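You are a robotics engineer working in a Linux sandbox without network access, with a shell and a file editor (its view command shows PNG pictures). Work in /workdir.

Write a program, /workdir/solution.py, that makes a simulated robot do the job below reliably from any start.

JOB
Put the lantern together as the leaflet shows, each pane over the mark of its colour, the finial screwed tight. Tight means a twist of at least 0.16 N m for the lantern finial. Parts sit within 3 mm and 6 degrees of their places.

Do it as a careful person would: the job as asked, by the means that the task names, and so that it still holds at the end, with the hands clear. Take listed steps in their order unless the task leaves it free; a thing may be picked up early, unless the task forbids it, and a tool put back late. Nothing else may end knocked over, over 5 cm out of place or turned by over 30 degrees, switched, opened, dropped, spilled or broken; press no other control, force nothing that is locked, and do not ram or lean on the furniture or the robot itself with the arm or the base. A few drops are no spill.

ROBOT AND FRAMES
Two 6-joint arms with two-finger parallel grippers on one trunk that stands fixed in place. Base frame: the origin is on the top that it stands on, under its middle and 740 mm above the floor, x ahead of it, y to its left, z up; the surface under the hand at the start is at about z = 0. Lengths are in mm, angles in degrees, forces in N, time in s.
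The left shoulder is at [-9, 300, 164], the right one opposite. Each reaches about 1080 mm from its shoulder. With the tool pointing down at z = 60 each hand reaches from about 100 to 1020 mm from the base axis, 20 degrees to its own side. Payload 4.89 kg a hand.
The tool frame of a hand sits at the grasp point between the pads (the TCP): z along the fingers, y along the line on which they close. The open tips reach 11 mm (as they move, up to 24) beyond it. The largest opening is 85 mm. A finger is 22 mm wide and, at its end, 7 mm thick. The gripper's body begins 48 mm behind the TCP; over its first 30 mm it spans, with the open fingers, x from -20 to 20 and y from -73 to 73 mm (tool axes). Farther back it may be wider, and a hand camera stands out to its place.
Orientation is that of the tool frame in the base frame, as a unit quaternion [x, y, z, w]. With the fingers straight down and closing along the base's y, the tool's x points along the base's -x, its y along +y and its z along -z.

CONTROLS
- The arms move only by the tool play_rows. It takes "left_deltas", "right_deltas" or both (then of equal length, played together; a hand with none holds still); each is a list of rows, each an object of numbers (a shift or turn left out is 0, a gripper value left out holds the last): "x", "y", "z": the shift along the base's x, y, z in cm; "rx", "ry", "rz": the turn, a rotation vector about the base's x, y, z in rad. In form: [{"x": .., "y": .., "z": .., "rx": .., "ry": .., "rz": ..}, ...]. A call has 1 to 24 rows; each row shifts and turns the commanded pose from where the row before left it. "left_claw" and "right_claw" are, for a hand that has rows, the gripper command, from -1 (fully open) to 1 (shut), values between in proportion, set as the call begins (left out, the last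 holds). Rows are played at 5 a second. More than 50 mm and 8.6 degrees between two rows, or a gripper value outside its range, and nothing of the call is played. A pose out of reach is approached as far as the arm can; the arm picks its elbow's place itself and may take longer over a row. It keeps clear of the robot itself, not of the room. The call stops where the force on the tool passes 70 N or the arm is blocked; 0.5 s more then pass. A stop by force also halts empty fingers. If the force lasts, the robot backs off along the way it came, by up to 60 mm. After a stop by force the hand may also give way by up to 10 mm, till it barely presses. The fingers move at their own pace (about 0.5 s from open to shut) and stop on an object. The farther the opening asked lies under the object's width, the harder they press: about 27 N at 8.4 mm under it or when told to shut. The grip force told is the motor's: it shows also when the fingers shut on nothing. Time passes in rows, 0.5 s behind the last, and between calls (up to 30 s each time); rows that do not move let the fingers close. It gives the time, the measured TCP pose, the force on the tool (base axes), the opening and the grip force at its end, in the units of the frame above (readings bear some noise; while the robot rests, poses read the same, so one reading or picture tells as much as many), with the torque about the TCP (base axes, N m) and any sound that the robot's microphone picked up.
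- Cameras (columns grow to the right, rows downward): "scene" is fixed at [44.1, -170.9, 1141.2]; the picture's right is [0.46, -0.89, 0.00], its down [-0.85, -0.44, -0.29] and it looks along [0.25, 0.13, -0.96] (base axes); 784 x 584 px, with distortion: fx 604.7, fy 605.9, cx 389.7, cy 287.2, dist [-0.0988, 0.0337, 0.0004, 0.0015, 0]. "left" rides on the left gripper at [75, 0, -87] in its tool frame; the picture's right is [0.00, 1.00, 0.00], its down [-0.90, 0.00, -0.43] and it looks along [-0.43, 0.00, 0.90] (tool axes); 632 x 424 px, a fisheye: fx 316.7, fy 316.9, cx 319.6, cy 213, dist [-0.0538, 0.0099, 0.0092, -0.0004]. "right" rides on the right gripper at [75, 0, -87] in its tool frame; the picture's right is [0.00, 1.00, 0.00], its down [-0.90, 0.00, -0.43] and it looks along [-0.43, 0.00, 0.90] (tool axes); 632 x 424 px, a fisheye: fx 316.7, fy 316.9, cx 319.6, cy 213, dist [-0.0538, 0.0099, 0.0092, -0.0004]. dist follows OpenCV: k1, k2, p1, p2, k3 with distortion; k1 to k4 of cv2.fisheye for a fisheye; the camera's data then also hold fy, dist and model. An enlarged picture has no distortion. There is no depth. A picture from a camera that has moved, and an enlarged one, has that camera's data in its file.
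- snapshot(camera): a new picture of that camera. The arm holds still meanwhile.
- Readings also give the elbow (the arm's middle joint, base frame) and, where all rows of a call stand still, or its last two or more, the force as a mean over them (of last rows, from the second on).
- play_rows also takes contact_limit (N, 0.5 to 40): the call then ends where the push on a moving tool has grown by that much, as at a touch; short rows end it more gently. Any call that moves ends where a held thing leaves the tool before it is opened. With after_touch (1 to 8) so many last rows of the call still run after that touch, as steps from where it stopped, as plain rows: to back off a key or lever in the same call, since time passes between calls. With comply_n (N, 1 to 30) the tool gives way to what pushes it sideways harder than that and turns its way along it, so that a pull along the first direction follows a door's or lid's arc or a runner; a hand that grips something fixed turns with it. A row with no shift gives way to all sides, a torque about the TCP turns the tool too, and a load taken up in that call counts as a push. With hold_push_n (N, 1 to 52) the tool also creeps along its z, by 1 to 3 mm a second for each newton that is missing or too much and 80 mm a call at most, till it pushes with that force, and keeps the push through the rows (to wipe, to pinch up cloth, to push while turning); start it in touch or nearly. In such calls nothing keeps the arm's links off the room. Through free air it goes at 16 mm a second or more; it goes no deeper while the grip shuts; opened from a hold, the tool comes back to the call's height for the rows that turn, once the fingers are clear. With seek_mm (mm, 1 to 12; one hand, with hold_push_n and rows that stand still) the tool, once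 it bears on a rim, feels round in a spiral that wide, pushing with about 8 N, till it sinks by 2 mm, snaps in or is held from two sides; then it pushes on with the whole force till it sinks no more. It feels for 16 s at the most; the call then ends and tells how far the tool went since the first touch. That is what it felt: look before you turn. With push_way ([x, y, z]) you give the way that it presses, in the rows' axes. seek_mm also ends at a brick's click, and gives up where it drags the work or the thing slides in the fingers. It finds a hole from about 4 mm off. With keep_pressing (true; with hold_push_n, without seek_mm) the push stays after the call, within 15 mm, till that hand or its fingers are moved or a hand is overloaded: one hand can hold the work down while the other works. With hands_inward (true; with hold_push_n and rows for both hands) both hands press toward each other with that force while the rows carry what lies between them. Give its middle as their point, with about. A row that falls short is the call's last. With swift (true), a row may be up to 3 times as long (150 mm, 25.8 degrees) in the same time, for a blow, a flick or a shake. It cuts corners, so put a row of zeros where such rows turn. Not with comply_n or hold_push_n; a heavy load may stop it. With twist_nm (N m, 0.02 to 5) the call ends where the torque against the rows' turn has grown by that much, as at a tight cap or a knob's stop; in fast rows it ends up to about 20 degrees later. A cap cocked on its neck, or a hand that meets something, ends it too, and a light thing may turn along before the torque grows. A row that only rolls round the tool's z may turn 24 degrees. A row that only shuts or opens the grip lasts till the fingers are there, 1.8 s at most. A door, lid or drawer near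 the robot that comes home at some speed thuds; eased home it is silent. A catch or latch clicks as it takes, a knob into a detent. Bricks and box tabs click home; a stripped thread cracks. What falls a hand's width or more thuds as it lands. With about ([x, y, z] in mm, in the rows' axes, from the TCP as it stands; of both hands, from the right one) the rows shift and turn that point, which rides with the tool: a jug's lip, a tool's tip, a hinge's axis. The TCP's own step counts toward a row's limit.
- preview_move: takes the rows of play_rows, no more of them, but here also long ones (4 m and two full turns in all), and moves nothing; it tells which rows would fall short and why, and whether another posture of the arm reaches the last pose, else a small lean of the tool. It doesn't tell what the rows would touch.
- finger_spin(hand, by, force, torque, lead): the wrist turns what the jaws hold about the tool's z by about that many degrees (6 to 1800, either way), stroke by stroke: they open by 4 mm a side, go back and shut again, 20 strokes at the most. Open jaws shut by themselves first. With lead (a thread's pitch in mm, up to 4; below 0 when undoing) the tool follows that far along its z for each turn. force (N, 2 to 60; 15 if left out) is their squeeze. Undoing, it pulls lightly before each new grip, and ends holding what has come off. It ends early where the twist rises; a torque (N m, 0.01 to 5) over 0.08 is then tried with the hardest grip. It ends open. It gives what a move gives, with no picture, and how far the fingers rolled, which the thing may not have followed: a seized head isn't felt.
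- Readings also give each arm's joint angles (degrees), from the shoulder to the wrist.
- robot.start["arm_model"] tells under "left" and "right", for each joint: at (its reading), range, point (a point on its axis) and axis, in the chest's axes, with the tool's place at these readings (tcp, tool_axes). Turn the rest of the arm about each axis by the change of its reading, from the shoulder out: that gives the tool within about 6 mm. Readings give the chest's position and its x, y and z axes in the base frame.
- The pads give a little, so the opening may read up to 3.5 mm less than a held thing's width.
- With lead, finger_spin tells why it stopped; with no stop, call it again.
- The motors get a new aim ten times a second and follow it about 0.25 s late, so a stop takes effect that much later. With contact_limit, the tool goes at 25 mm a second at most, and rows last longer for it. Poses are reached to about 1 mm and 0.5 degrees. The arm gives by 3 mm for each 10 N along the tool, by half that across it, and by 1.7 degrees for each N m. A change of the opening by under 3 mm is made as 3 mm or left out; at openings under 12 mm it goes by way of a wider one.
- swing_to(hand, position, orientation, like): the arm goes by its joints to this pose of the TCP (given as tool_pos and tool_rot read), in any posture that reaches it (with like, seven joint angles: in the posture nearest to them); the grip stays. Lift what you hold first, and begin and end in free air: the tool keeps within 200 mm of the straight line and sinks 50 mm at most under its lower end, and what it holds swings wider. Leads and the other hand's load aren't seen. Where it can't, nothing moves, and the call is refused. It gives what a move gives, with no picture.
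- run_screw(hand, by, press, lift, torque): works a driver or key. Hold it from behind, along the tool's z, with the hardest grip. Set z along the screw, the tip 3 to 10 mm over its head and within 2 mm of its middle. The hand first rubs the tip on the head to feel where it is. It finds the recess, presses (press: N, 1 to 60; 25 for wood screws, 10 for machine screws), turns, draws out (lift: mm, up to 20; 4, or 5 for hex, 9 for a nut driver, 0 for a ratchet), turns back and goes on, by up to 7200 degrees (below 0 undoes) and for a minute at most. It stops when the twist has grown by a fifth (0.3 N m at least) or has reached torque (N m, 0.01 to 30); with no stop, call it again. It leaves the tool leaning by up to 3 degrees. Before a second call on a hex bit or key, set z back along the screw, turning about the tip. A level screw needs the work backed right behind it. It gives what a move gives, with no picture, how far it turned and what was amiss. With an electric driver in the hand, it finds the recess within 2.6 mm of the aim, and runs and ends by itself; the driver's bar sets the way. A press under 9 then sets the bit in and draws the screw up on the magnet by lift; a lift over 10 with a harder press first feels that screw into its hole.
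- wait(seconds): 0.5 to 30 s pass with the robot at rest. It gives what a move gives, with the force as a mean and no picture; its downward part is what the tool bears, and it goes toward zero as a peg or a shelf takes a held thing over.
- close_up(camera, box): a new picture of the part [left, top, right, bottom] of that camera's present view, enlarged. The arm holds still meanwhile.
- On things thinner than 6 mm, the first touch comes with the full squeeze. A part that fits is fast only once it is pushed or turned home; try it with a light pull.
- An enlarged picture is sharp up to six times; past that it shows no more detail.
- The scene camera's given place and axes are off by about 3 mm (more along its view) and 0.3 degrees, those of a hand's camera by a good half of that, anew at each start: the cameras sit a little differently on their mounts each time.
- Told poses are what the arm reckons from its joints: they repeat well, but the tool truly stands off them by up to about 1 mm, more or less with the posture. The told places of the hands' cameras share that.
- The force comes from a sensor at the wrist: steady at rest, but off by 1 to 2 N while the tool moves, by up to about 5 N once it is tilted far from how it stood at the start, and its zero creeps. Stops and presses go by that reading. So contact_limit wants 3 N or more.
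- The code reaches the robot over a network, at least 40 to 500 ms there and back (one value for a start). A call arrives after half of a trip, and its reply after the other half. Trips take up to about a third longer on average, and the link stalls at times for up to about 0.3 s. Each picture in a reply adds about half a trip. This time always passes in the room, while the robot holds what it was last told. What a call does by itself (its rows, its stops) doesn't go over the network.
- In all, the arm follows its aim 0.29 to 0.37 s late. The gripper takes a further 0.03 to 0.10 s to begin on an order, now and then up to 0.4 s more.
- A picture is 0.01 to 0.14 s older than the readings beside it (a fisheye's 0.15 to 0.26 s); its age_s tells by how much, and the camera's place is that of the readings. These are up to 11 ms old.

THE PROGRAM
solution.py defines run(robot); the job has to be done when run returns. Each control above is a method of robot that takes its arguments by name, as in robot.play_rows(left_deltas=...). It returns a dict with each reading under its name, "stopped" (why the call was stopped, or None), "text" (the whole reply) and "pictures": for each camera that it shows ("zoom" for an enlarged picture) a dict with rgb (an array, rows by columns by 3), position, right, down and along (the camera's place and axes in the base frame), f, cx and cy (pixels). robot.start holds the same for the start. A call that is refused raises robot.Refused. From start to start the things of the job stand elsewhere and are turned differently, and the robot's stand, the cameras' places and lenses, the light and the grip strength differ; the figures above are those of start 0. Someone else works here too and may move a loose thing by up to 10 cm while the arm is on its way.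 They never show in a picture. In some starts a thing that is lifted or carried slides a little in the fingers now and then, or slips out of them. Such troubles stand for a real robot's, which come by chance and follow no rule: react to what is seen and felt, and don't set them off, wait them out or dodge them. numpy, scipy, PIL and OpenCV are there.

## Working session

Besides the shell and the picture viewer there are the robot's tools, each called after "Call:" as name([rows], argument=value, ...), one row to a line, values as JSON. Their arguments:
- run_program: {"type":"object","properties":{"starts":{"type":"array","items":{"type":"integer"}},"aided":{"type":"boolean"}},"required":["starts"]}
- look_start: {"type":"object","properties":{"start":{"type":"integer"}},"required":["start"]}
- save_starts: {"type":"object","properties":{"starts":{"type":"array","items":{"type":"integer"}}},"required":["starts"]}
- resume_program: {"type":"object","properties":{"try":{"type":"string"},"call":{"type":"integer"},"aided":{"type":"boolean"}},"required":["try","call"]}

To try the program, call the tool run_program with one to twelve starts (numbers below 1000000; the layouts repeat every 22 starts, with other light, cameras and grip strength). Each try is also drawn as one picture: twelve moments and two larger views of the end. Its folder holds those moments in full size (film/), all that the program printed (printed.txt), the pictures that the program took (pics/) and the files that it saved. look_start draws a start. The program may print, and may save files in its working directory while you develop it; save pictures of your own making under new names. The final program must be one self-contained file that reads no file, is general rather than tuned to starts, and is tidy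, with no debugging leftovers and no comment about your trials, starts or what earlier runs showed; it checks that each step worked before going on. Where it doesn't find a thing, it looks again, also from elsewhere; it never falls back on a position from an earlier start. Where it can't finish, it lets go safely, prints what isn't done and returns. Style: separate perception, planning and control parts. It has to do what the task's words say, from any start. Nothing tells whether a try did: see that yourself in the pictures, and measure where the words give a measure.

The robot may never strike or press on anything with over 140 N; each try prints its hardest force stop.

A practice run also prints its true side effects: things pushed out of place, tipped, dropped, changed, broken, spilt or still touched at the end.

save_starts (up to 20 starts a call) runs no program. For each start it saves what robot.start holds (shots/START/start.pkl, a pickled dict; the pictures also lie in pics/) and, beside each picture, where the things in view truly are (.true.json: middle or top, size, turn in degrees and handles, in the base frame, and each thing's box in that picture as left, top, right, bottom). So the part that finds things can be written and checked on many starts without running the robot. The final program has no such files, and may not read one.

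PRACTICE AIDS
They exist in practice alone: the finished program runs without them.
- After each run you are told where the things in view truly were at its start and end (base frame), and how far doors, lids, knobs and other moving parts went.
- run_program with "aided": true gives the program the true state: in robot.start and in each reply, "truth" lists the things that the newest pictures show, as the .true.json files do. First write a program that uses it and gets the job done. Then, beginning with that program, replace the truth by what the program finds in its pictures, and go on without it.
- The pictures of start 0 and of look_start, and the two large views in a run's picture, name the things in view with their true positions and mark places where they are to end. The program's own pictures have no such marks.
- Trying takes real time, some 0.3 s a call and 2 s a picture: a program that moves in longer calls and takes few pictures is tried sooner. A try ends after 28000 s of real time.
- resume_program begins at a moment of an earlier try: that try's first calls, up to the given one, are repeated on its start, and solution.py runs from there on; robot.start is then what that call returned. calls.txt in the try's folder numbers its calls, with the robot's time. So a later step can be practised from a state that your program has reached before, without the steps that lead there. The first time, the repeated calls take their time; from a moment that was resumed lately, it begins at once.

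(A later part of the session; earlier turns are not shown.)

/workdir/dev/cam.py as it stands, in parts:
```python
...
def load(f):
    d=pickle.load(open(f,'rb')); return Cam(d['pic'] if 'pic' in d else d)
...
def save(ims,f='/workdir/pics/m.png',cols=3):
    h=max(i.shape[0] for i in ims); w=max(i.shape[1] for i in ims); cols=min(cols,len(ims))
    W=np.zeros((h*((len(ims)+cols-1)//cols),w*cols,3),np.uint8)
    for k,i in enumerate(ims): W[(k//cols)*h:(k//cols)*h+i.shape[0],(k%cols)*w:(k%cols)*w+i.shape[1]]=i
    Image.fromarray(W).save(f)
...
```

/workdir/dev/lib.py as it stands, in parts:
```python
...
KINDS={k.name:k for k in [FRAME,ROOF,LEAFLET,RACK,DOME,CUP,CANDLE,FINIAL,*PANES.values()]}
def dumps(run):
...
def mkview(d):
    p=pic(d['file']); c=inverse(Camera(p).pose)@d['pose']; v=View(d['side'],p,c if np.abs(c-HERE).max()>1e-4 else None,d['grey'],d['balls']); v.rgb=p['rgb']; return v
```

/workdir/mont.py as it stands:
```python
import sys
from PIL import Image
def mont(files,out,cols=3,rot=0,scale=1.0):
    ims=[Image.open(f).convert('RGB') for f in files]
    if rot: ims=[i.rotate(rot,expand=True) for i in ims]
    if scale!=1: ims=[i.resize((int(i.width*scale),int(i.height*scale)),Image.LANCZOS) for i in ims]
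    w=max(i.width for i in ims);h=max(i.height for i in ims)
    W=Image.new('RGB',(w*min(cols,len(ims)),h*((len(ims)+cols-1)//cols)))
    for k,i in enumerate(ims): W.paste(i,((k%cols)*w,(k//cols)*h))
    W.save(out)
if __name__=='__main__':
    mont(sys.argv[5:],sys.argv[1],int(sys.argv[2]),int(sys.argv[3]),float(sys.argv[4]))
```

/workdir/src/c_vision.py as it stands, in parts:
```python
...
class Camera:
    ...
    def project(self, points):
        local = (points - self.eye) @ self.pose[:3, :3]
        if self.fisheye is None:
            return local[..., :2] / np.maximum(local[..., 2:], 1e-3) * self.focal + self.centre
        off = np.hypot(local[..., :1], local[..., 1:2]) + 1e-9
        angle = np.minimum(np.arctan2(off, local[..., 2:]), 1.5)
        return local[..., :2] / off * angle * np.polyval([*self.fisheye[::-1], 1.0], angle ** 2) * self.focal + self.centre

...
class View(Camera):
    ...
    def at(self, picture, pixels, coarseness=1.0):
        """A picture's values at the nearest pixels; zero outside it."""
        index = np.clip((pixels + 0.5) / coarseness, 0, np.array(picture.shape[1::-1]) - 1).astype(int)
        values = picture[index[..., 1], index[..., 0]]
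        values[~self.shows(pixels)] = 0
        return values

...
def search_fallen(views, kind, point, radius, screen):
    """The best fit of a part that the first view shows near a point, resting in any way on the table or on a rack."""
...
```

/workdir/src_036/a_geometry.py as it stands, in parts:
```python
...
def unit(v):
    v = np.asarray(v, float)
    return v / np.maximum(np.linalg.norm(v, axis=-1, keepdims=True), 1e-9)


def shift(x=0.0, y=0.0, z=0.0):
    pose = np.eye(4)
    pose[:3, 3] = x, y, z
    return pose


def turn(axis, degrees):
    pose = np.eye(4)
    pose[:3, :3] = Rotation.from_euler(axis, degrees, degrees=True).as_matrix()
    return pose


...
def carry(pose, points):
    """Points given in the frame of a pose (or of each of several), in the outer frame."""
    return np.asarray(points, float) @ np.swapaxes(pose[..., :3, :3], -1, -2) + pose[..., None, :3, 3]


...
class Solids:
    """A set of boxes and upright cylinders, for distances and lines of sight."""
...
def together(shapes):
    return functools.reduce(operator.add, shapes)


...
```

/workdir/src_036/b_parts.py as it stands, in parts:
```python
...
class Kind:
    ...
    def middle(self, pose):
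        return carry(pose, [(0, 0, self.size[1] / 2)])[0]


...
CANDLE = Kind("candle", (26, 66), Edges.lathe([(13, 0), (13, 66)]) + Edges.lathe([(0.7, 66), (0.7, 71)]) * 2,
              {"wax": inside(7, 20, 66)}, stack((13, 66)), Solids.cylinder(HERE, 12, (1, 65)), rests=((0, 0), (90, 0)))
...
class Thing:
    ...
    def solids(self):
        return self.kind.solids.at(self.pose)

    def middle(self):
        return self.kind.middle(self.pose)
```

```bash
cd /workdir; cat src/c_vision.py
```

```text
# ============================================================================ perception: pictures

def band(values, low, high, soft):
    return np.clip(np.minimum(values - low, high - values) / soft + 0.5, 0.0, 1.0)


class Camera:
    """Where a picture was taken from, and its lens."""

    def __init__(self, picture, pose=None):
        if pose is None:
            pose = shift(*picture["position"])
            pose[:3, :3] = Rotation.from_matrix(np.array([picture[k] for k in ("right", "down", "along")]).T).as_matrix()
        self.pose = pose
        self.focal = np.array([picture["f"], picture.get("fy", picture["f"])])
        self.centre = np.array([picture["cx"], picture["cy"]])
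        self.fisheye = picture["dist"] if picture.get("model") == "fisheye" else None
        self.size = np.array(picture["rgb"].shape[1::-1])

    @property
    def eye(self):
        return self.pose[:3, 3]

    def project(self, points):
        local = (points - self.eye) @ self.pose[:3, :3]
        if self.fisheye is None:
            return local[..., :2] / np.maximum(local[..., 2:], 1e-3) * self.focal + self.centre
        off = np.hypot(local[..., :1], local[..., 1:2]) + 1e-9
        angle = np.minimum(np.arctan2(off, local[..., 2:]), 1.5)
        return local[..., :2] / off * angle * np.polyval([*self.fisheye[::-1], 1.0], angle ** 2) * self.focal + self.centre

    def shows(self, pixels):
        framed = ((pixels > 2) & (pixels < self.size - 3)).all(-1)
        return framed if self.fisheye is None else framed & (np.linalg.norm(pixels - self.centre, axis=-1) < 312)

    def scale(self, point):
        """Pixels to the mm at a point."""
        way = point - self.eye
        return self.focal[0] / max(way @ self.pose[:3, 2] if self.fisheye is None else np.linalg.norm(way), 20.0)


class View(Camera):
    """A picture with its colours and edges, and what stands in the way in it."""

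    HUES = {"red": (-25, 19, 0.45), "yellow": (38, 60, 0.56), "green": (65, 180, 0.25), "blue": (-155, -90, 0.2),
            "brass": (31, 52, 0.55), "copper": (10, 28, 0.45), "wood": (22, 44, 0.28)}

    def __init__(self, side, picture, correction, grey, balls):
        super().__init__(picture)
        self.side, self.calibrated = side, correction is not None
        self.pose = self.pose @ correction if self.calibrated else self.pose
        self.balls = balls[np.linalg.norm(balls[:, :3] - self.eye, axis=1) > balls[:, 3] + 5]
        balanced = picture["rgb"].astype(np.float32) * (0.4 / grey).astype(np.float32)
        self.hsv = cv2.cvtColor(cv2.GaussianBlur(balanced, (0, 0), 0.8), cv2.COLOR_RGB2HSV)
        self.lab = cv2.cvtColor(np.clip(balanced, 0, 1), cv2.COLOR_RGB2Lab) * np.float32([1.0, 1.5, 1.5])
        self.slopes, self.noise = self._slopes(cv2.GaussianBlur(self.lab, (0, 0), 1.2))
        self.colours = {}

    @staticmethod
    def _slopes(picture):
        slopes = [cv2.Sobel(picture, cv2.CV_32F, dx, 1 - dx, scale=0.125) for dx in (1, 0)]
        return slopes, max(2.5 * np.percentile(np.sqrt((slopes[0] ** 2 + slopes[1] ** 2).sum(-1)), 25), 0.3)

    def colour(self, name):
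        """For each pixel, how well it has that colour, from 0 to 1."""
        if name not in self.colours:
            self.colours[name] = self._colour(name)
        return self.colours[name]

    def _colour(self, name):
        hue, saturation, value = np.moveaxis(self.hsv, -1, 0)
        if name == "paper":
            return band(value, 0.58, 9, 0.1) * band(saturation, -1, 0.095, 0.04)
        if name == "wax":
            return band(value, 0.3, 9, 0.2) * band(saturation, -1, 0.36, 0.1)
        if name == "grey":
            return band(saturation * value, -1, 0.13, 0.08)
        if name in ("lighter", "darker"):
            contrast = self.lab[..., 0] - cv2.medianBlur(self.lab[..., 0].astype(np.uint8), 41)
            return np.clip((contrast if name == "lighter" else -contrast) / 12 - 0.15, 0, 1)
        if name == "pale":
            return self.colour("lighter") * self.colour("wax") * band(value, 0.5, 9, 0.1)
        if name == "glint":
            return (self.colour("lighter") + self.colour("darker")) * self.colour("grey")
        if name == "table":
            return band(saturation, -1, 0.11, 0.05) * band(value, 0.2, 0.66, 0.08) * (1 - self.colour("glint"))
        if name == "marks":
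            return np.minimum(3 * sum(self.colour(mark) for mark in ("red", "green", "blue")), 1) + self.colour("brass")
        low, high, least = self.HUES[name]
        return band(wrap(hue - (low + high) / 2), (low - high) / 2, (high - low) / 2, 6) * band(saturation, least, 2, 0.12)

    def grain(self, coarseness):
        """The directions of the edges, as doubled angles, in a picture that many times smaller."""
        small = cv2.resize(self.lab, None, fx=1 / coarseness, fy=1 / coarseness, interpolation=cv2.INTER_AREA)
        (across, down), noise = self._slopes(cv2.GaussianBlur(small, (0, 0), 0.7))
        power = (across ** 2 + down ** 2).sum(-1) + max(2 * noise, 1.5) ** 2
        return np.stack([(across ** 2 - down ** 2).sum(-1), 2 * (across * down).sum(-1)], -1) / power[..., None]

    def at(self, picture, pixels, coarseness=1.0):
        """A picture's values at the nearest pixels; zero outside it."""
        index = np.clip((pixels + 0.5) / coarseness, 0, np.array(picture.shape[1::-1]) - 1).astype(int)
        values = picture[index[..., 1], index[..., 0]]
        values[~self.shows(pixels)] = 0
        return values

    def open_to(self, points, solids):
        """Which points are in the picture with nothing in front of them."""
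        way = points - self.eye
        centres = self.balls[:, :3] - self.eye
        lengths = (way ** 2).sum(-1, keepdims=True)
        along = way @ centres.T
        share = np.clip(along / lengths, 0, 1)
        behind_ball = (centres ** 2).sum(-1) - 2 * share * along + share ** 2 * lengths < self.balls[:, 3] ** 2
        return self.shows(self.project(points)) & ~behind_ball.any(1) & ~solids.hide(points - 1.5 * unit(way), self.eye)

    def edge_offsets(self, pixels, normals, reach):
        """How far along each normal the nearest clear edge lies, in pixels; NaN where there is none."""
        steps = np.linspace(-reach, reach, int(2 * reach) | 1)
        places = (pixels[:, None] + steps[:, None] * normals[:, None]).astype(np.float32)
        across, down = (cv2.remap(slope, places, None, cv2.INTER_LINEAR) for slope in self.slopes)
        x, y = normals.T[:, :, None, None]
        strength = np.linalg.norm(across * x + down * y, axis=-1)
        middle, before, after = strength[:, 1:-1], strength[:, :-2], strength[:, 2:]
        peaks = (middle > before) & (middle >= after) & (middle > self.noise)
        peaks &= middle > 1.5 * np.linalg.norm(down * x - across * y, axis=-1)[:, 1:-1]
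        merit = peaks * middle / (middle + 4 * self.noise) * np.exp(-(steps[1:-1] / reach) ** 2)
        best = np.arange(len(pixels)), merit.argmax(1)
        between = (after - before)[best] / np.maximum(2 * (2 * middle - before - after)[best], 1e-6)
        return np.where(peaks[best], steps[1:-1][best[1]] + between * (steps[1] - steps[0]), np.nan)


# ============================================================================ perception: fitting the parts' shapes

class Trace:
    """The edges of a kind that show in a view at a pose, as points evenly spread over the picture."""

    def __init__(self, view, kind, pose, screen, count):
        edges = kind.edges.at(pose).facing(view.eye)
        ways = view.project(edges.points + edges.vectors / 2) - view.project(edges.points - edges.vectors / 2)
        lengths = np.linalg.norm(ways, axis=1)
        chosen = np.searchsorted(lengths.cumsum(), (np.arange(count) + 0.5) / count * lengths.sum())
        chosen = chosen[chosen < len(lengths)]
        chosen = chosen[view.open_to(edges.points[chosen], screen + kind.core.at(pose))]
        self.view, self.share = view, len(chosen) / count
        self.length = self.share * lengths.sum() / view.scale(pose[:3, 3])
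        self.points = carry(inverse(pose), edges.points[chosen])
        self.pixels = view.project(edges.points[chosen])
        self.normals = unit(ways[chosen]) @ np.array([[0.0, 1.0], [-1.0, 0.0]])

    def snap(self, reach):
        """Moves the points onto the picture's edges within reach (pixels), and drops those that find none."""
        offsets = self.view.edge_offsets(self.pixels, self.normals, reach) if len(self.points) else np.zeros(0)
        found = np.isfinite(offsets)
        self.weights = self._weights()[found]
        self.pixels = (self.pixels + offsets[:, None] * self.normals)[found]
        self.points, self.normals = self.points[found], self.normals[found]
        return self

    def _weights(self):
        """Shares of the points that give the same weight to each of eight sectors round their middle."""
        if len(self.pixels) < 8:
            return np.zeros(len(self.pixels))
        across, along = np.linalg.svd(self.pixels - self.pixels.mean(0), full_matrices=False)[0].T
        sectors = np.round(np.arctan2(across, along) / np.pi * 4).astype(int) % 8
        weights = 1 / (np.bincount(sectors) + 3)[sectors]
        return weights / weights.sum()

    def misses(self, pose):
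        return ((self.view.project(carry(pose, self.points)) - self.pixels) * self.normals).sum(-1)


def settle(misses, start, spreads, tolerance):
    """The numbers, each within about its spread of zero, that make most of the misses small."""
    free = np.flatnonzero(spreads)
    numbers = np.array(start, float)
    for _ in range(4):
        now = misses(numbers)
        slopes = np.stack([(misses(numbers + 0.01 * np.eye(len(numbers))[k]) - now) / 0.01 for k in free], -1)
        weights = 0.15 / (1 + (now / tolerance) ** 2) ** 2 / tolerance ** 2
        prior = np.asarray(spreads, float)[free] ** -2
        numbers[free] -= np.linalg.solve(slopes.T * weights @ slopes + np.diag(prior),
                                         slopes.T @ (weights * now) + prior * numbers[free])
    return numbers


@dataclass
class Fit:
    view: View
    kind: Kind
    pose: np.ndarray
    support: float    # the share of the edges in sight that the picture bears out
    paint: float    # how well the colours agree
    share: float    # the share of the edges that is in sight
    merit: float

    @property
    def good(self):
        return self.support > 0.5 and self.paint > 0.4 and self.share > 0.25


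def painted(view, kind, poses, screen):
    """How well the colours agree, for poses that lie close together."""
    agreement = []
    for colour, points in kind.paint.items():
        placed = carry(poses, points)
        middle = placed[len(poses) // 2]
        showing = view.open_to(middle, screen) & (middle[:, 2] > middle[:, 2].max() - kind.tint)
        agreement.append(view.at(view.colour(colour), view.project(placed[:, showing])))
    agreement = np.hstack(agreement)
    return agreement.sum(1) / max(agreement.shape[1], 3)


def refine(views, kind, pose, axes, spreads, screen, reach=3.0):
    """Fits a pose that is right to about reach (mm); it may shift along and turn about the axes by the spreads."""
    def moved(numbers):
        return axes @ twist(numbers) @ local

    def misses(numbers):
        pose = moved(numbers)
        return np.concatenate([trace.misses(pose) for trace in traces])

    local, numbers = inverse(axes) @ pose, np.zeros(6)
    scale = views[0].scale(pose[:3, 3])
    close = max(1.2, kind.blur * scale)
    for pixels in np.geomspace(max(reach * scale, 3 * close), 2.5 * close, 4):
        traces = [Trace(view, kind, moved(numbers), screen, 320).snap(pixels) for view in views]
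        numbers = settle(misses, numbers, spreads, pixels / 2.5)
    pose = moved(numbers)
    screen = screen + kind.core.at(pose) if kind is FRAME else screen
    marks = [(trace.weights[np.abs(trace.misses(pose)) < close].sum(), painted(trace.view, kind, pose[None], screen)[0],
              trace.share, trace.length) for trace in traces]
    support, paint, share, length = np.average(marks, axis=0, weights=[trace.share + 1e-6 for trace in traces])
    return Fit(views[0], kind, pose, support, paint, share, (support - 0.4) * length * (0.2 + paint))


def leads(view, kind, stances, radius, screen):
    """Each stance, shifted by up to the radius to where it matches the view best; the most promising first."""
    step = max(radius / 12, 1.0)
    grid = np.arange(-12, 13) * step
    shifts = twist(np.pad(spread(grid, grid, [0]), ((0, 0), (0, 3))))
    coarseness = max(1.0, step * view.scale(stances[0][:3, 3]) / 1.3)
    grain = view.grain(coarseness)
    best = []
    for stance in stances:
        trace = Trace(view, kind, stance, screen, 90)
        across, down = trace.normals.T
        poses = shifts @ stance
        found = view.at(grain, view.project(carry(poses, trace.points)), coarseness)
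        edges = (found[..., 0] * (across ** 2 - down ** 2) + found[..., 1] * 2 * across * down).sum(1) / max(len(down), 40)
        scores = (edges + 0.1) * (painted(view, kind, poses, screen) + 0.2)
        best.append((scores.max(), poses[scores.argmax()]))
    return [pose for _, pose in sorted(best, key=lambda lead: -lead[0])]


def search(view, kind, stances, radius, screen):
    """The best fit of a kind that rests in one of the stances, shifted by up to the radius."""
    spreads = (8, 8, 0.7 if view.calibrated else 4, 0, 0, 8)
    fits = [refine([view], kind, pose, shift(*kind.middle(pose)), spreads, screen, max(radius / 8, 1.5) + 1)
            for pose in leads(view, kind, stances, radius, screen)[:4]]
    return max(fits, key=lambda fit: fit.merit)


def search_fallen(views, kind, point, radius, screen):
    """The best fit of a part that the first view shows near a point, resting in any way on the table or on a rack."""
    def best(used, poses):
        fits = [refine(used, kind, pose, shift(*kind.middle(pose)), (8, 8, 2, 8, 8, 8), screen, 4) for pose in poses]
        return sorted(fits, key=lambda fit: -fit.merit)[:12]

    sight = (point - views[0].eye) / (point - views[0].eye)[2]
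    guesses = []
    for floor, tumble in itertools.product({0.0, min(screen.top(point, radius), RACK.size[1])}, kind.tumbles):
        resting = shift(z=floor) @ kind.resting(*tumble)
        x, y, _ = point + (kind.middle(resting) - point)[2] * sight
        poses = np.array(leads(views[0], kind, shift(x, y) @ kind.stances([resting]), radius, screen))
        guesses += [pose for k, pose in enumerate(poses) if (angle_between(poses[:k], pose) > 25).all()][:4]
    fits = best(views[:1], guesses)
    for _ in range(2):
        fits = best(views, [fit.pose for fit in fits])
    return fits[0]


def read_slot(view, slot, screen):
    """The pane that best fits a slot of a rack, in which it may lean and stand off the middle."""
    any_pane, pivot, spreads = PANES["red"], slot @ shift(z=SLOT_DEPTH / 2), (5, 0.7, 0.5, 4, 0.5, 1)
    fits = [refine([view], any_pane, pivot @ turn("x", tilt) @ shift(along, 0, -SLOT_DEPTH / 2), pivot, spreads, screen)
            for along in (0, -8, 8) for tilt in (0, -3.5, 3.5, -7, 7)]
    fit = max(fits, key=lambda fit: fit.support)
    paints = {kind: painted(view, kind, fit.pose[None], screen)[0] for kind in PANES.values()}
    kind = max(paints, key=paints.get)
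    return replace(fit, kind=kind, paint=paints[kind])


def calibration(fits, screen):
    """How a camera sits off its told place, from fits of one thing seen from several sides; and that thing's pose."""
    def arrange(numbers):
        for fit, pose in zip(fits, told):
            fit.view.pose = pose @ twist(numbers[:6])
        return first @ twist([*numbers[6:9], 0, 0, numbers[9]])

    def misses(numbers):
        pose = arrange(numbers)
        return np.concatenate([trace.misses(pose) / trace.view.scale(pose[:3, 3]) for trace in traces])

    told, first, numbers = [fit.view.pose for fit in fits], fits[0].pose.copy(), np.zeros(10)
    first[:3, 3] = np.mean([fit.pose[:3, 3] for fit in fits], axis=0)
    if fits[0].kind is FRAME:
        first[2, 3] = 0.0
    for reach in (4, 2.5, 1.5, 0.8, 0.6):
        pose = arrange(numbers)
        traces = [Trace(fit.view, fit.kind, pose, screen, 400).snap(max(3, reach * fit.view.scale(pose[:3, 3]))) for fit in fits]
        numbers = settle(misses, numbers, (2, 2, 2, 0.2, 0.2, 0.2, 5, 5, 0.5, 2), reach / 3)
    return twist(numbers[:6]), arrange(numbers)


# The colour and the size of the patch by which a kind is noticed, how far off its middle that may lie,
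# and the support that tells it from anything else.
Patch = collections.namedtuple("Patch", "colour size radius support")
PATCHES = {FRAME: Patch("marks", 110, 36, 0.65), ROOF: Patch("brass", 110, 30, 0.55), RACK: Patch("wood", 80, 72, 0.55),
           LEAFLET: Patch("paper", 300, 150, 0.65), CUP: Patch("glint", 28, 20, 0.6), CANDLE: Patch("pale", 22, 36, 0.68),
           DOME: Patch("copper", 36, 20, 0.42), FINIAL: Patch("brass", 20, 18, 0.48),
           **{pane: Patch(colour, 30, 36, 0.6) for colour, pane in PANES.items()}}
CELL = 4.0
CELLS = np.stack(np.meshgrid(np.arange(-150, 780, CELL), np.arange(-850, 850, CELL), 0.0), -1)[:, :, 0]


def table_cells(view):
    """Which cells lie within the outline of the table, as far as a wide view shows it."""
    bare = ndimage.binary_opening(view.at(view.colour("table"), view.project(CELLS)) > 0.5, iterations=8)
    within = np.zeros(bare.shape, np.uint8)
    if bare.any():
        cv2.fillConvexPoly(within, cv2.convexHull(cv2.findNonZero(bare.astype(np.uint8))), 1)
    return ndimage.binary_erosion(within, iterations=8)


def hints(view, kind, screen, fallen):
    """Where a wide view has a patch of the kind's colour and size on the bare table: (clearness, point) pairs."""
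    colour, size, *_ = PATCHES[kind]
    cells = CELLS + (RACK.size[1] + 6 if fallen else np.vstack(list(kind.paint.values()))[:, 2].mean()) * UP
    pixels, width = view.project(cells), size / CELL
    clearness = ndimage.gaussian_filter(view.at(view.colour(colour), pixels), width / 3, mode="constant")
    if kind is not LEAFLET:
        clutter = 1 - view.at(view.colour("table"), pixels)
        around = 2 * ndimage.gaussian_filter(clutter, 1.2 * width) - ndimage.gaussian_filter(clutter, 0.85 * width)
        clearness *= 1.1 - np.clip(around, 0, 1)
    peaks = (clearness == ndimage.maximum_filter(clearness, int(width))) & (clearness > 0.08)
    peaks &= fallen or kind is LEAFLET or table_cells(view)
    seen = view.open_to(cells[peaks], screen) & (screen.distance(cells[peaks]) > 4)
    return list(zip(clearness[peaks][seen], cells[peaks][seen]))


def table_grey(picture):
    """The colour that the table has in a wide picture."""
    camera = Camera(picture)
    pixels = camera.project(spread(np.arange(100, 500, 10), np.arange(-450, 450, 10), [0]))
    columns, rows = pixels[camera.shows(pixels)].astype(int).T
    colours = picture["rgb"][rows, columns].astype(float)
    saturation = np.ptp(colours, axis=1) / (colours.max(1) + 1)
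    return np.median(colours[saturation <= np.percentile(saturation, 60)], axis=0)
```

```bash
cd /workdir; cat src/d_eyes.py; cat dev/t24.py | head -50
```

```text
# ============================================================================ perception: finding and measuring

class Eyes:
    """The hand cameras, used from where the hands stand."""

    def __init__(self, robot, hands, room):
        self.robot, self.hands, self.room = robot, hands, room
        self.lenses = robot.start["pictures"]
        self.mounts = {side: inverse(hands.pose(side)) @ Camera(self.lenses[side]).pose for side in SIDES}
        self.corrections = {}    # from where a camera is told to be to where it is
        self.greys = {}

    def _view(self, side, picture):
        balls = [np.column_stack(arm.balls(self.hands.joints(name), hand_outline(self.hands.opening(name))))
                 for name, arm in self.room.arms.items()]
        return View(side, picture, self.corrections.get(side), self.greys[side], np.vstack(balls))

    def wide(self, side):
        picture = self.robot.snapshot(camera=side)["pictures"][side]
        if side not in self.greys:
            self.greys[side] = table_grey(picture)
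        return self._view(side, picture)

    def close(self, side, point, size):
        """An enlarged view that spans the size (mm) about a point."""
        camera = Camera(self.lenses[side], self.hands.pose(side) @ self.mounts[side])
        half = np.clip(size / 2 * camera.scale(point), 53 * max(unit(point - camera.eye) @ camera.pose[:3, 2], 0.5), 200)
        centre = np.clip(camera.project(point), half, camera.size - 1 - half)
        box = [int(edge) for edge in (*(centre - half), *(centre + half))]
        return self._view(side, self.robot.close_up(camera=side, box=box)["pictures"]["zoom"])

    def screen(self, without=()):
        """What may stand in front of a thing."""
        screen, load = self.room.solids(without) + self.room.trunk, self.room.load
        return screen + load.thing.kind.solids.at(self.hands.pose(load.side) @ inverse(load.grip)) if load else screen

    @staticmethod
    def _clearest(views, kind, screen, fallen=False):
        found = [(clearness, view, point) for view in views for clearness, point in hints(view, kind, screen, fallen)]
        return [(view, point) for _, view, point in sorted(found, key=lambda hint: -hint[0])[:3]]

    def discover(self, views, kind, pose, without=()):
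        """A sure fit of a kind that rests as in the pose where no other thing is known, from wide views; or None."""
        screen, patch = self.screen(without), PATCHES[kind]
        for view, point in self._clearest(views, kind, screen):
            if kind is not LEAFLET:
                view = self.close(view.side, point, max(kind.size) + 2 * patch.radius)
            fit = search(view, kind, shift(*point[:2]) @ kind.stances([pose]), patch.radius, screen)
            if fit.support > patch.support and min(fit.paint, fit.share) > 0.5 and screen.distance(kind.middle(fit.pose)) > 5:
                return fit
        return None

    def _best_new(self, fits):
        """The best of the fits that lie in plain sight and apart from the known things, or None."""
        def new(fit):
            middle = fit.kind.middle(fit.pose)
            twins = (np.linalg.norm(twin.middle() - middle) for twin in self.room.all_of(fit.kind))
            return self.screen().distance(middle) > 0 and min(twins, default=np.inf) > 15

        return max((fit for fit in fits if fit.good and fit.share > 0.5 and new(fit)), key=lambda fit: fit.merit, default=None)

    def glimpse(self, views, kind):
        """A first fit of a fallen part, from wide views; or None."""
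        screen, radius = self.screen(), PATCHES[kind].radius
        return self._best_new(search_fallen([self.close(view.side, point, max(kind.size) + 2 * radius)], kind, point, radius, screen)
                              for view, point in self._clearest(views, kind, screen, fallen=True))

    def study(self, views, kind, point):
        """A sure fit of a fallen part near a point, from close views from several sides; or None."""
        return self._best_new(search_fallen(views[k:] + views[:k], kind, point, 16, self.screen()) for k in range(len(views)))

    def measure(self, side, thing, radius=12.0):
        """Fits a known thing anew, whichever way it has turned."""
        kind, (x, y, _), screen = thing.kind, thing.middle(), self.screen([thing])
        view = self.close(side, thing.middle(), 1.2 * max(kind.size) + 2 * radius)
        fit = refine([view], kind, thing.pose, shift(*thing.middle()), (3, 3, 0.3, 0, 0, 3), screen)
        if fit.support > 0.85:
            return replace(fit, paint=1.0)    # the edges alone tell that it has stayed, whatever glare hides its colours
        toppled = [kind.resting(*rest) for rest in kind.rests if abs(rest[0] - lean(thing.pose)) > 10 and not thing.fitted]
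        moved = search(view, kind, shift(x, y) @ kind.stances([thing.pose, *toppled]), radius, screen)
        return fit if fit.good and fit.support > moved.support - 0.1 * (lean(thing.pose) > 8) else moved

    def read_rack(self, view, rack):
        """Notes which pane stands in each slot that the view shows."""
        for slot in rack.pose @ RACK_SLOTS:
            pane = self.room.pane_in(slot)
            fit = read_slot(view, slot, self.screen([pane]))
            if fit.support > 0.55 and fit.paint > 0.2:
                if pane is None:
                    self.room.things.append(pane := Thing(fit.kind, slot, rack))
                pane.votes[fit.kind] += fit.paint * fit.share
                pane.kind = pane.votes.most_common(1)[0][0]
                face_on, along = abs(unit(view.eye - pane.middle()) @ slot[:3, 1]), (inverse(slot) @ fit.pose)[0, 3]
                if fit.share > 0.5 and face_on > 0.12 and distance(slot @ shift(along), pane.pose) > 1.5:
                    pane.pose = slot @ shift(along)
            elif pane and fit.share > 0.5:
                self.room.things.remove(pane)

    def in_hand(self):
        """Fits the held part, which may have slid and swung between the pads."""
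        load = self.room.load
        kind, tool = load.thing.kind, self.hands.pose(load.side)
        pose, pinch = tool @ inverse(load.grip), tool @ shift(z=finger_reach(load.width) - 10)
        view = self.close(load.side, kind.middle(pose), 1.6 * max(kind.size) + 20)
        swing = 0.3 if kind is DOME else 3.0    # a ball's swing does not show
        spreads = (1.5, 0.7, 4, 0.7, swing, 3 if kind is ROOF else 1)    # the roof's round neck may roll
        guesses = [pinch @ turn("y", swung * swing) @ inverse(pinch) @ shift(z=-slid) @ pose
                   for slid in range(-3, 22, 3) for swung in (0, -1.7, 1.7)]
        fits = [refine([view], kind, guess, pinch, spreads, Solids(), 2) for guess in guesses]
        return max(fits, key=lambda fit: fit.support - 0.02 * angle_between(fit.pose, pose))

    def confirm(self, side, thing):
        """Fits a part where it should be in the lantern."""
        view = self.close(side, thing.middle(), 1.3 * max(thing.kind.size) + 10)
        return refine([view], thing.kind, thing.pose, shift(*thing.middle()), (1.5, 1.5, 2, 1.5, 1.5, 2), self.screen([thing]), 2.5)
exec(open('/workdir/dev/lib2.py').read())
cases=[('036_start242',117,-77),('036_start246',108,None),('036_start248',108,44),('036_start250',159,-17),('036_start252',105,None)]
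from mont import mont
fs=[]
for run,n,right in cases:
    D=dumps(run); ks=[k for k in D if k<=n][-3:]; V=[mkview(D[k]) for k in ks]; d=D[ks[0]]
    t=[t for t in d['truth'] if t['name']=='candle cup'][0]
    scr=together([Solids()]+[KINDS[a].solids.at(p) for a,p,_ in d['things']])
    F=[search_fallen(V[k:]+V[:k],CUP,np.array(t['centre']),16,scr) for k in range(3)]
    print(run,right,[f"{heading(f.pose,2):.0f} l{lean(f.pose):.0f} s{f.support:.2f} m{f.merit:.0f}" for f in F])
    f=max(F,key=lambda f:f.merit)
    for P in (f.pose,f.pose@shift(z=30)@turn('y',180)):
        for _ in range(2): g=refine(V,CUP,P,shift(*CUP.middle(P)),(8,8,2,8,8,8),scr,4); P=g.pose
        print('   ',f"{heading(g.pose,2):.0f} s{g.support:.2f} m{g.merit:.0f}",[round(refine([v],CUP,P,shift(*CUP.middle(P)),(1,1,1,1,1,1),scr).support,2) for v in V])
    for v in V:
        fn=f'/workdir/pics/r{len(fs)}.png'; Image.fromarray(draw(v,v.rgb,CUP,f.pose,screen=scr,r=8)).save(fn); fs.append(fn)
mont(fs,'/workdir/pics/m.png',6,0,0.45)
```

```bash
cd /workdir; grep -H "fallen3 candle" runs/03[5-7]_*/log.txt | awk -F'[][]' '{print $1,$2}' | sort -u; cat dev/show.py; cat > dev/t28.py <<'EOF'
exec(open('/workdir/dev/lib2.py').read())
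import re
from mont import mont
cases=[]
for f in sorted(glob.glob('/workdir/runs/03[6-7]_*/log.txt')):
    ns=sorted({int(m) for m in re.findall(r'\[(\d+)\]\s+fallen3 candle',open(f).read())})
    cases+=[(f.split('/')[-2],n) for n in ns]
out=[]
for run,n in cases:
    D=dumps(run); ks=[k for k in D if k<=n][-3:]; V=[mkview(D[k]) for k in ks]; d=D[ks[0]]
    ts=[t for k in ks for t in D[k]['truth'] if t['name']=='lantern candle']
    if not ts: print(run,n,'no truth'); continue
    t=ts[0]
    scr=together([Solids()]+[KINDS[a].solids.at(p) for a,p,_ in d['things']])
    F=[search_fallen(V[k:]+V[:k],CANDLE,np.array(t['centre']),16,scr) for k in range(3)]
    f=max(F,key=lambda f:f.merit)
    out.append((run,n,ks,t,f.pose))
    print(run,n,t['tilt'],f"s{f.support:.2f}",[round(float((carry(P,[(0,0,35.5)])[0]-t['centre'])@P[:3,2]),1) for P in (f.pose,)],flush=True)
pickle.dump(out,open('/workdir/dev/candles.pkl','wb'))
EOF
timeout 560 python3 dev/t28.py
```

```text
runs/037_start265/log.txt: 209
runs/037_start267/log.txt: 161
runs/037_start269/log.txt: 172
runs/037_start269/log.txt: 206
runs/037_start269/log.txt: 241
runs/037_start269/log.txt: 278
runs/037_start271/log.txt: 153
runs/037_start271/log.txt: 181
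runs/037_start274/log.txt: 183
runs/037_start281/log.txt: 194
"""python3 dev/show.py cols scale run:n,n,n run:n ..."""
import sys; sys.path.insert(0,'/workdir/dev'); sys.path.insert(0,'/workdir')
from lib import *
from mont import mont
fs=[]
for a in sys.argv[3:]:
    r,ns=a.split(':'); r=glob.glob(f'/workdir/runs/{r}')[0]
    fs+=[picfile(r,int(n)) for n in ns.split(',')]
mont(fs,'/workdir/pics/m.png',int(sys.argv[1]),0,float(sys.argv[2]))
037_start265 209 0 s0.94 [1.6]
037_start267 161 0 s0.94 [1.6]
037_start269 172 90 s0.75 [3.1]
037_start269 206 90 s0.69 [2.1]
037_start269 241 90 s0.78 [1.3]
037_start269 278 90 s0.75 [2.3]
037_start271 153 0 s0.94 [1.6]
037_start271 181 90 s0.77 [0.4]
037_start274 183 0 s0.72 [1.8]
037_start281 194 0 s0.94 [1.8]
```

```bash
cd /workdir; cat > dev/t29.py <<'EOF'
exec(open('/workdir/dev/lib2.py').read())
from mont import mont
fs=[]
for run,n,ks,t,P in pickle.load(open('/workdir/dev/candles.pkl','rb')):
    if t['tilt']<45: continue
    D=dumps(run); V=[mkview(D[k]) for k in ks]
    Q=P@shift(z=66)@turn('y',180)
    pts=[(0,0,z) for z in (67,68,69,70)]
    print(run,n,t,[[round(float(v.at(v.hsv[...,2],v.project(carry(X,pts))).mean()),2) for v in V] for X in (P,Q)])
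    for v in V:
        im=v.rgb.copy(); u=v.project(carry(P,[(0,0,75)]))[0]; cv2.circle(im,tuple(int(a) for a in u),5,(255,0,255),-1)
        fn=f'/workdir/pics/r{len(fs)}.png'; Image.fromarray(im).save(fn); fs.append(fn)
mont(fs,'/workdir/pics/m.png',6,0,0.45)
EOF
python3 dev/t29.py | cut -c1-330
```

```text
037_start269 172 {'name': 'lantern candle', 'centre': [189.0, -431.0, 13.0], 'size': [26.0, 26.0, 71.0], 'yaw': -17.0, 'tilt': 90, 'foot_top_z': [-4.0, 30.0]} [[0.34, 0.33, 0.25], [0.64, 0.54, 0.5]]
037_start269 206 {'name': 'lantern candle', 'centre': [182.0, -412.0, 13.0], 'size': [26.0, 26.0, 71.0], 'yaw': 0.0, 'tilt': 90, 'foot_top_z': [-3.0, 28.0]} [[0.48, 0.43, 0.45], [0.25, 0.45, 0.3]]
037_start269 241 {'name': 'lantern candle', 'centre': [170.0, -390.0, 13.0], 'size': [26.0, 26.0, 71.0], 'yaw': 1.0, 'tilt': 90, 'foot_top_z': [-5.0, 31.0]} [[0.51, 0.48, 0.49], [0.23, 0.39, 0.27]]
037_start269 278 {'name': 'lantern candle', 'centre': [163.0, -378.0, 13.0], 'size': [26.0, 26.0, 71.0], 'yaw': -176.0, 'tilt': 90, 'foot_top_z': [-3.0, 28.0]} [[0.39, 0.3, 0.41], [0.37, 0.45, 0.45]]
037_start271 181 {'name': 'lantern candle', 'centre': [269.0, -249.0, 13.0], 'size': [26.0, 26.0, 71.0], 'yaw': 73.0, 'tilt': 90, 'foot_top_z': [-5.0, 31.0]} [[0.82, 0.72, 0.77], [0.32, 0.59, 0.26]]
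```

View /workdir/pics/m.png

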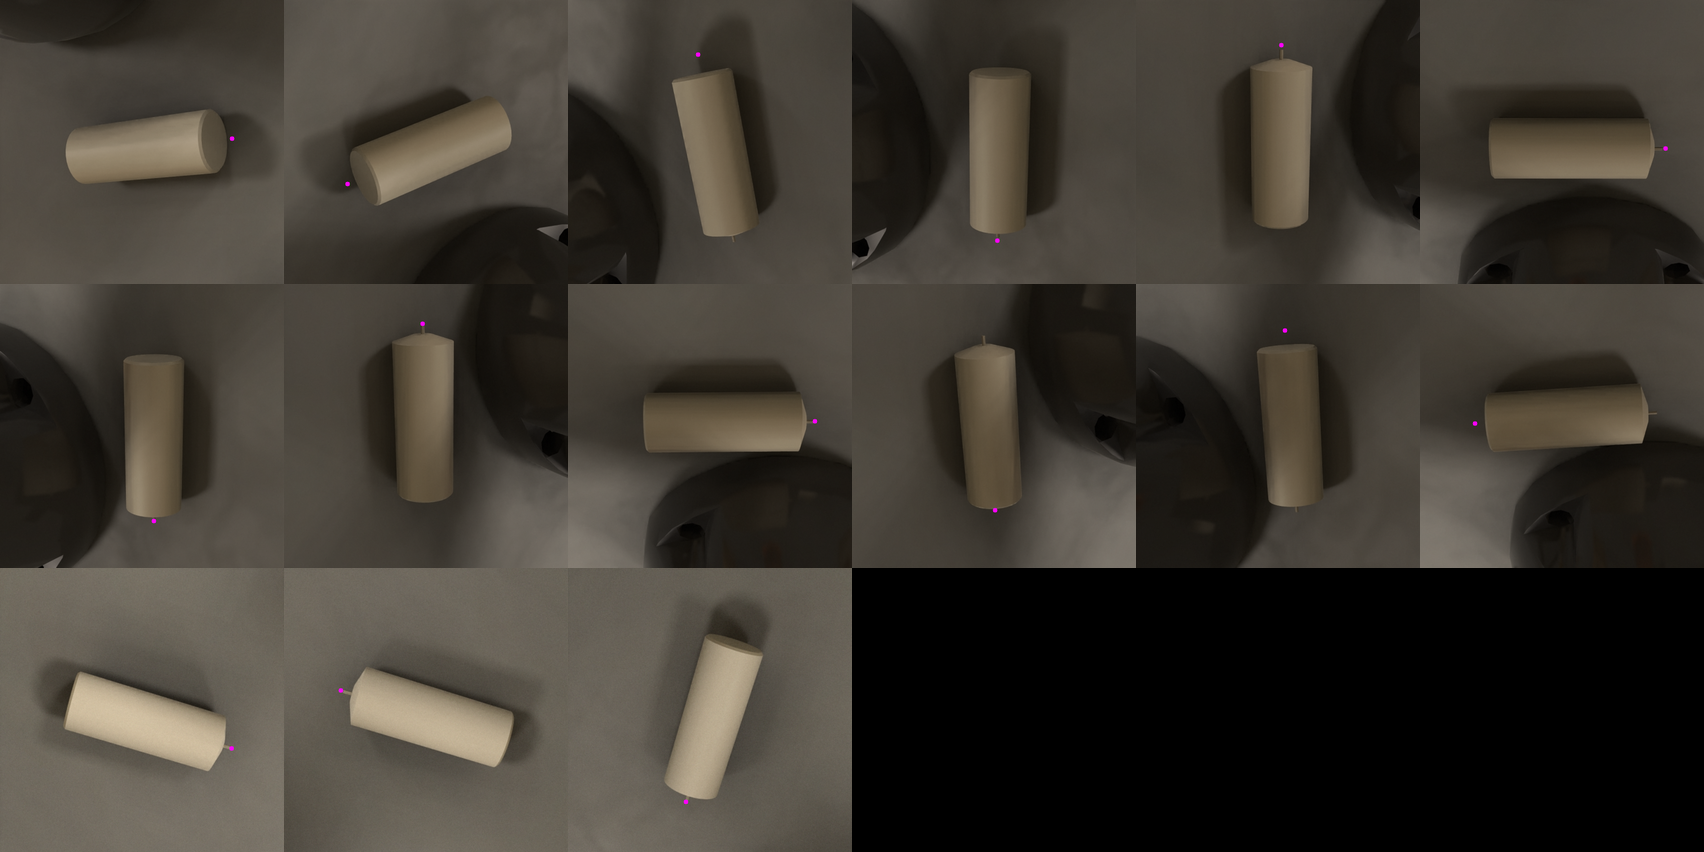

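```bash
cd /workdir; grep -n -A32 "def lathe" src/a_geometry.py; cat > dev/t30.py <<'EOF'
exec(open('/workdir/dev/lib2.py').read())
C=[c for c in pickle.load(open('/workdir/dev/candles.pkl','rb')) if c[3]['tilt']>45]
# rectified side picture of the candle's ends
from mont import mont
fs=[]
for (run,n,ks,t,P),j in zip((C[2],C[4],C[4],C[3]),(2,0,1,2)):
    v=mkview(dumps(run)[ks[j]])
    if n==278: P=P@shift(z=66)@turn('y',180)
    ax=P[:3,2]; mid=CANDLE.middle(P); side=unit(np.cross(ax,v.eye-mid))
    z=np.arange(-6,80,0.1); r=np.arange(-16,16,0.1)
    pts=P[:3,3]+z[None,:,None]*ax+r[:,None,None]*side
    im=cv2.remap(v.rgb,v.project(pts).astype(np.float32),None,cv2.INTER_CUBIC)
    im=np.clip(im*1.6,0,255).astype(np.uint8)
    for zz in (0,60,65,70,75): cv2.line(im,(int((zz+6)*10),0),(int((zz+6)*10),25),(0,255,0),1)
    for rr in (-13,13): cv2.line(im,(0,int((rr+16)*10)),(25,int((rr+16)*10)),(0,255,0),1)
    print(np.degrees(np.arcsin(unit(v.eye-mid)@ax)).round(), np.linalg.norm(v.eye-mid).round())
    fn=f'/workdir/pics/r{len(fs)}.png'; Image.fromarray(im).save(fn); fs.append(fn)
mont(fs,'/workdir/pics/m.png',2,0,1.0)
EOF
python3 dev/t30.py
```

```text
195:    def lathe(cls, profile, facets=72):
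196-        """The edges of a turned part, from its (radius, height) profile; with few facets, radii are apothems."""
197-        bearings = (np.arange(facets) + 0.5) * 2 * np.pi / facets
198-        around = np.stack([np.cos(bearings), np.sin(bearings), 0 * bearings], -1) / np.cos(np.pi / facets)
199-        return cls.skin(np.array([r * around + z * UP for r, z in profile]))
200-
201-    @classmethod
202-    def block(cls, x, y, z, spacing=1.0):
203-        return cls.skin(np.array([[(x, -y, h), (x, y, h), (-x, y, h), (-x, -y, h)] for h in (0, z)], float), spacing)
204-
205-    @classmethod
206-    def marking(cls, corners, spacing=1.5):
207-        """The outline of a flat patch, its corners anticlockwise as seen."""
208-        corners = np.array(corners, float)
209-        normal = unit(np.cross(corners[1] - corners[0], corners[2] - corners[1]))
210-        return cls.cut(corners, np.roll(corners, -1, axis=0), np.tile(normal, (len(corners), 2, 1)),
211-                       np.ones(len(corners), bool), spacing)
212-
213-    def __add__(self, other):
214-        return Edges(*(np.concatenate(pair) for pair in zip(vars(self).values(), vars(other).values())))
215-
216-    def __mul__(self, weight):
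217-        return Edges(self.points, self.vectors * weight, self.normals, self.sharp)
218-
219-    def __getitem__(self, chosen):
220-        return Edges(*(values[chosen] for values in vars(self).values()))
221-
222-    def at(self, pose):
223-        return Edges(carry(pose, self.points), self.vectors @ pose[:3, :3].T, self.normals @ pose[:3, :3].T, self.sharp)
224-
225-    def facing(self, eye):
226-        """The pieces that show from there: sharp edges at the front, and the outline."""
227-        front = ((eye - self.points)[:, None] * self.normals).sum(-1) > 0
0.0 297.0
-4.0 296.0
5.0 295.0
4.0 299.0
```

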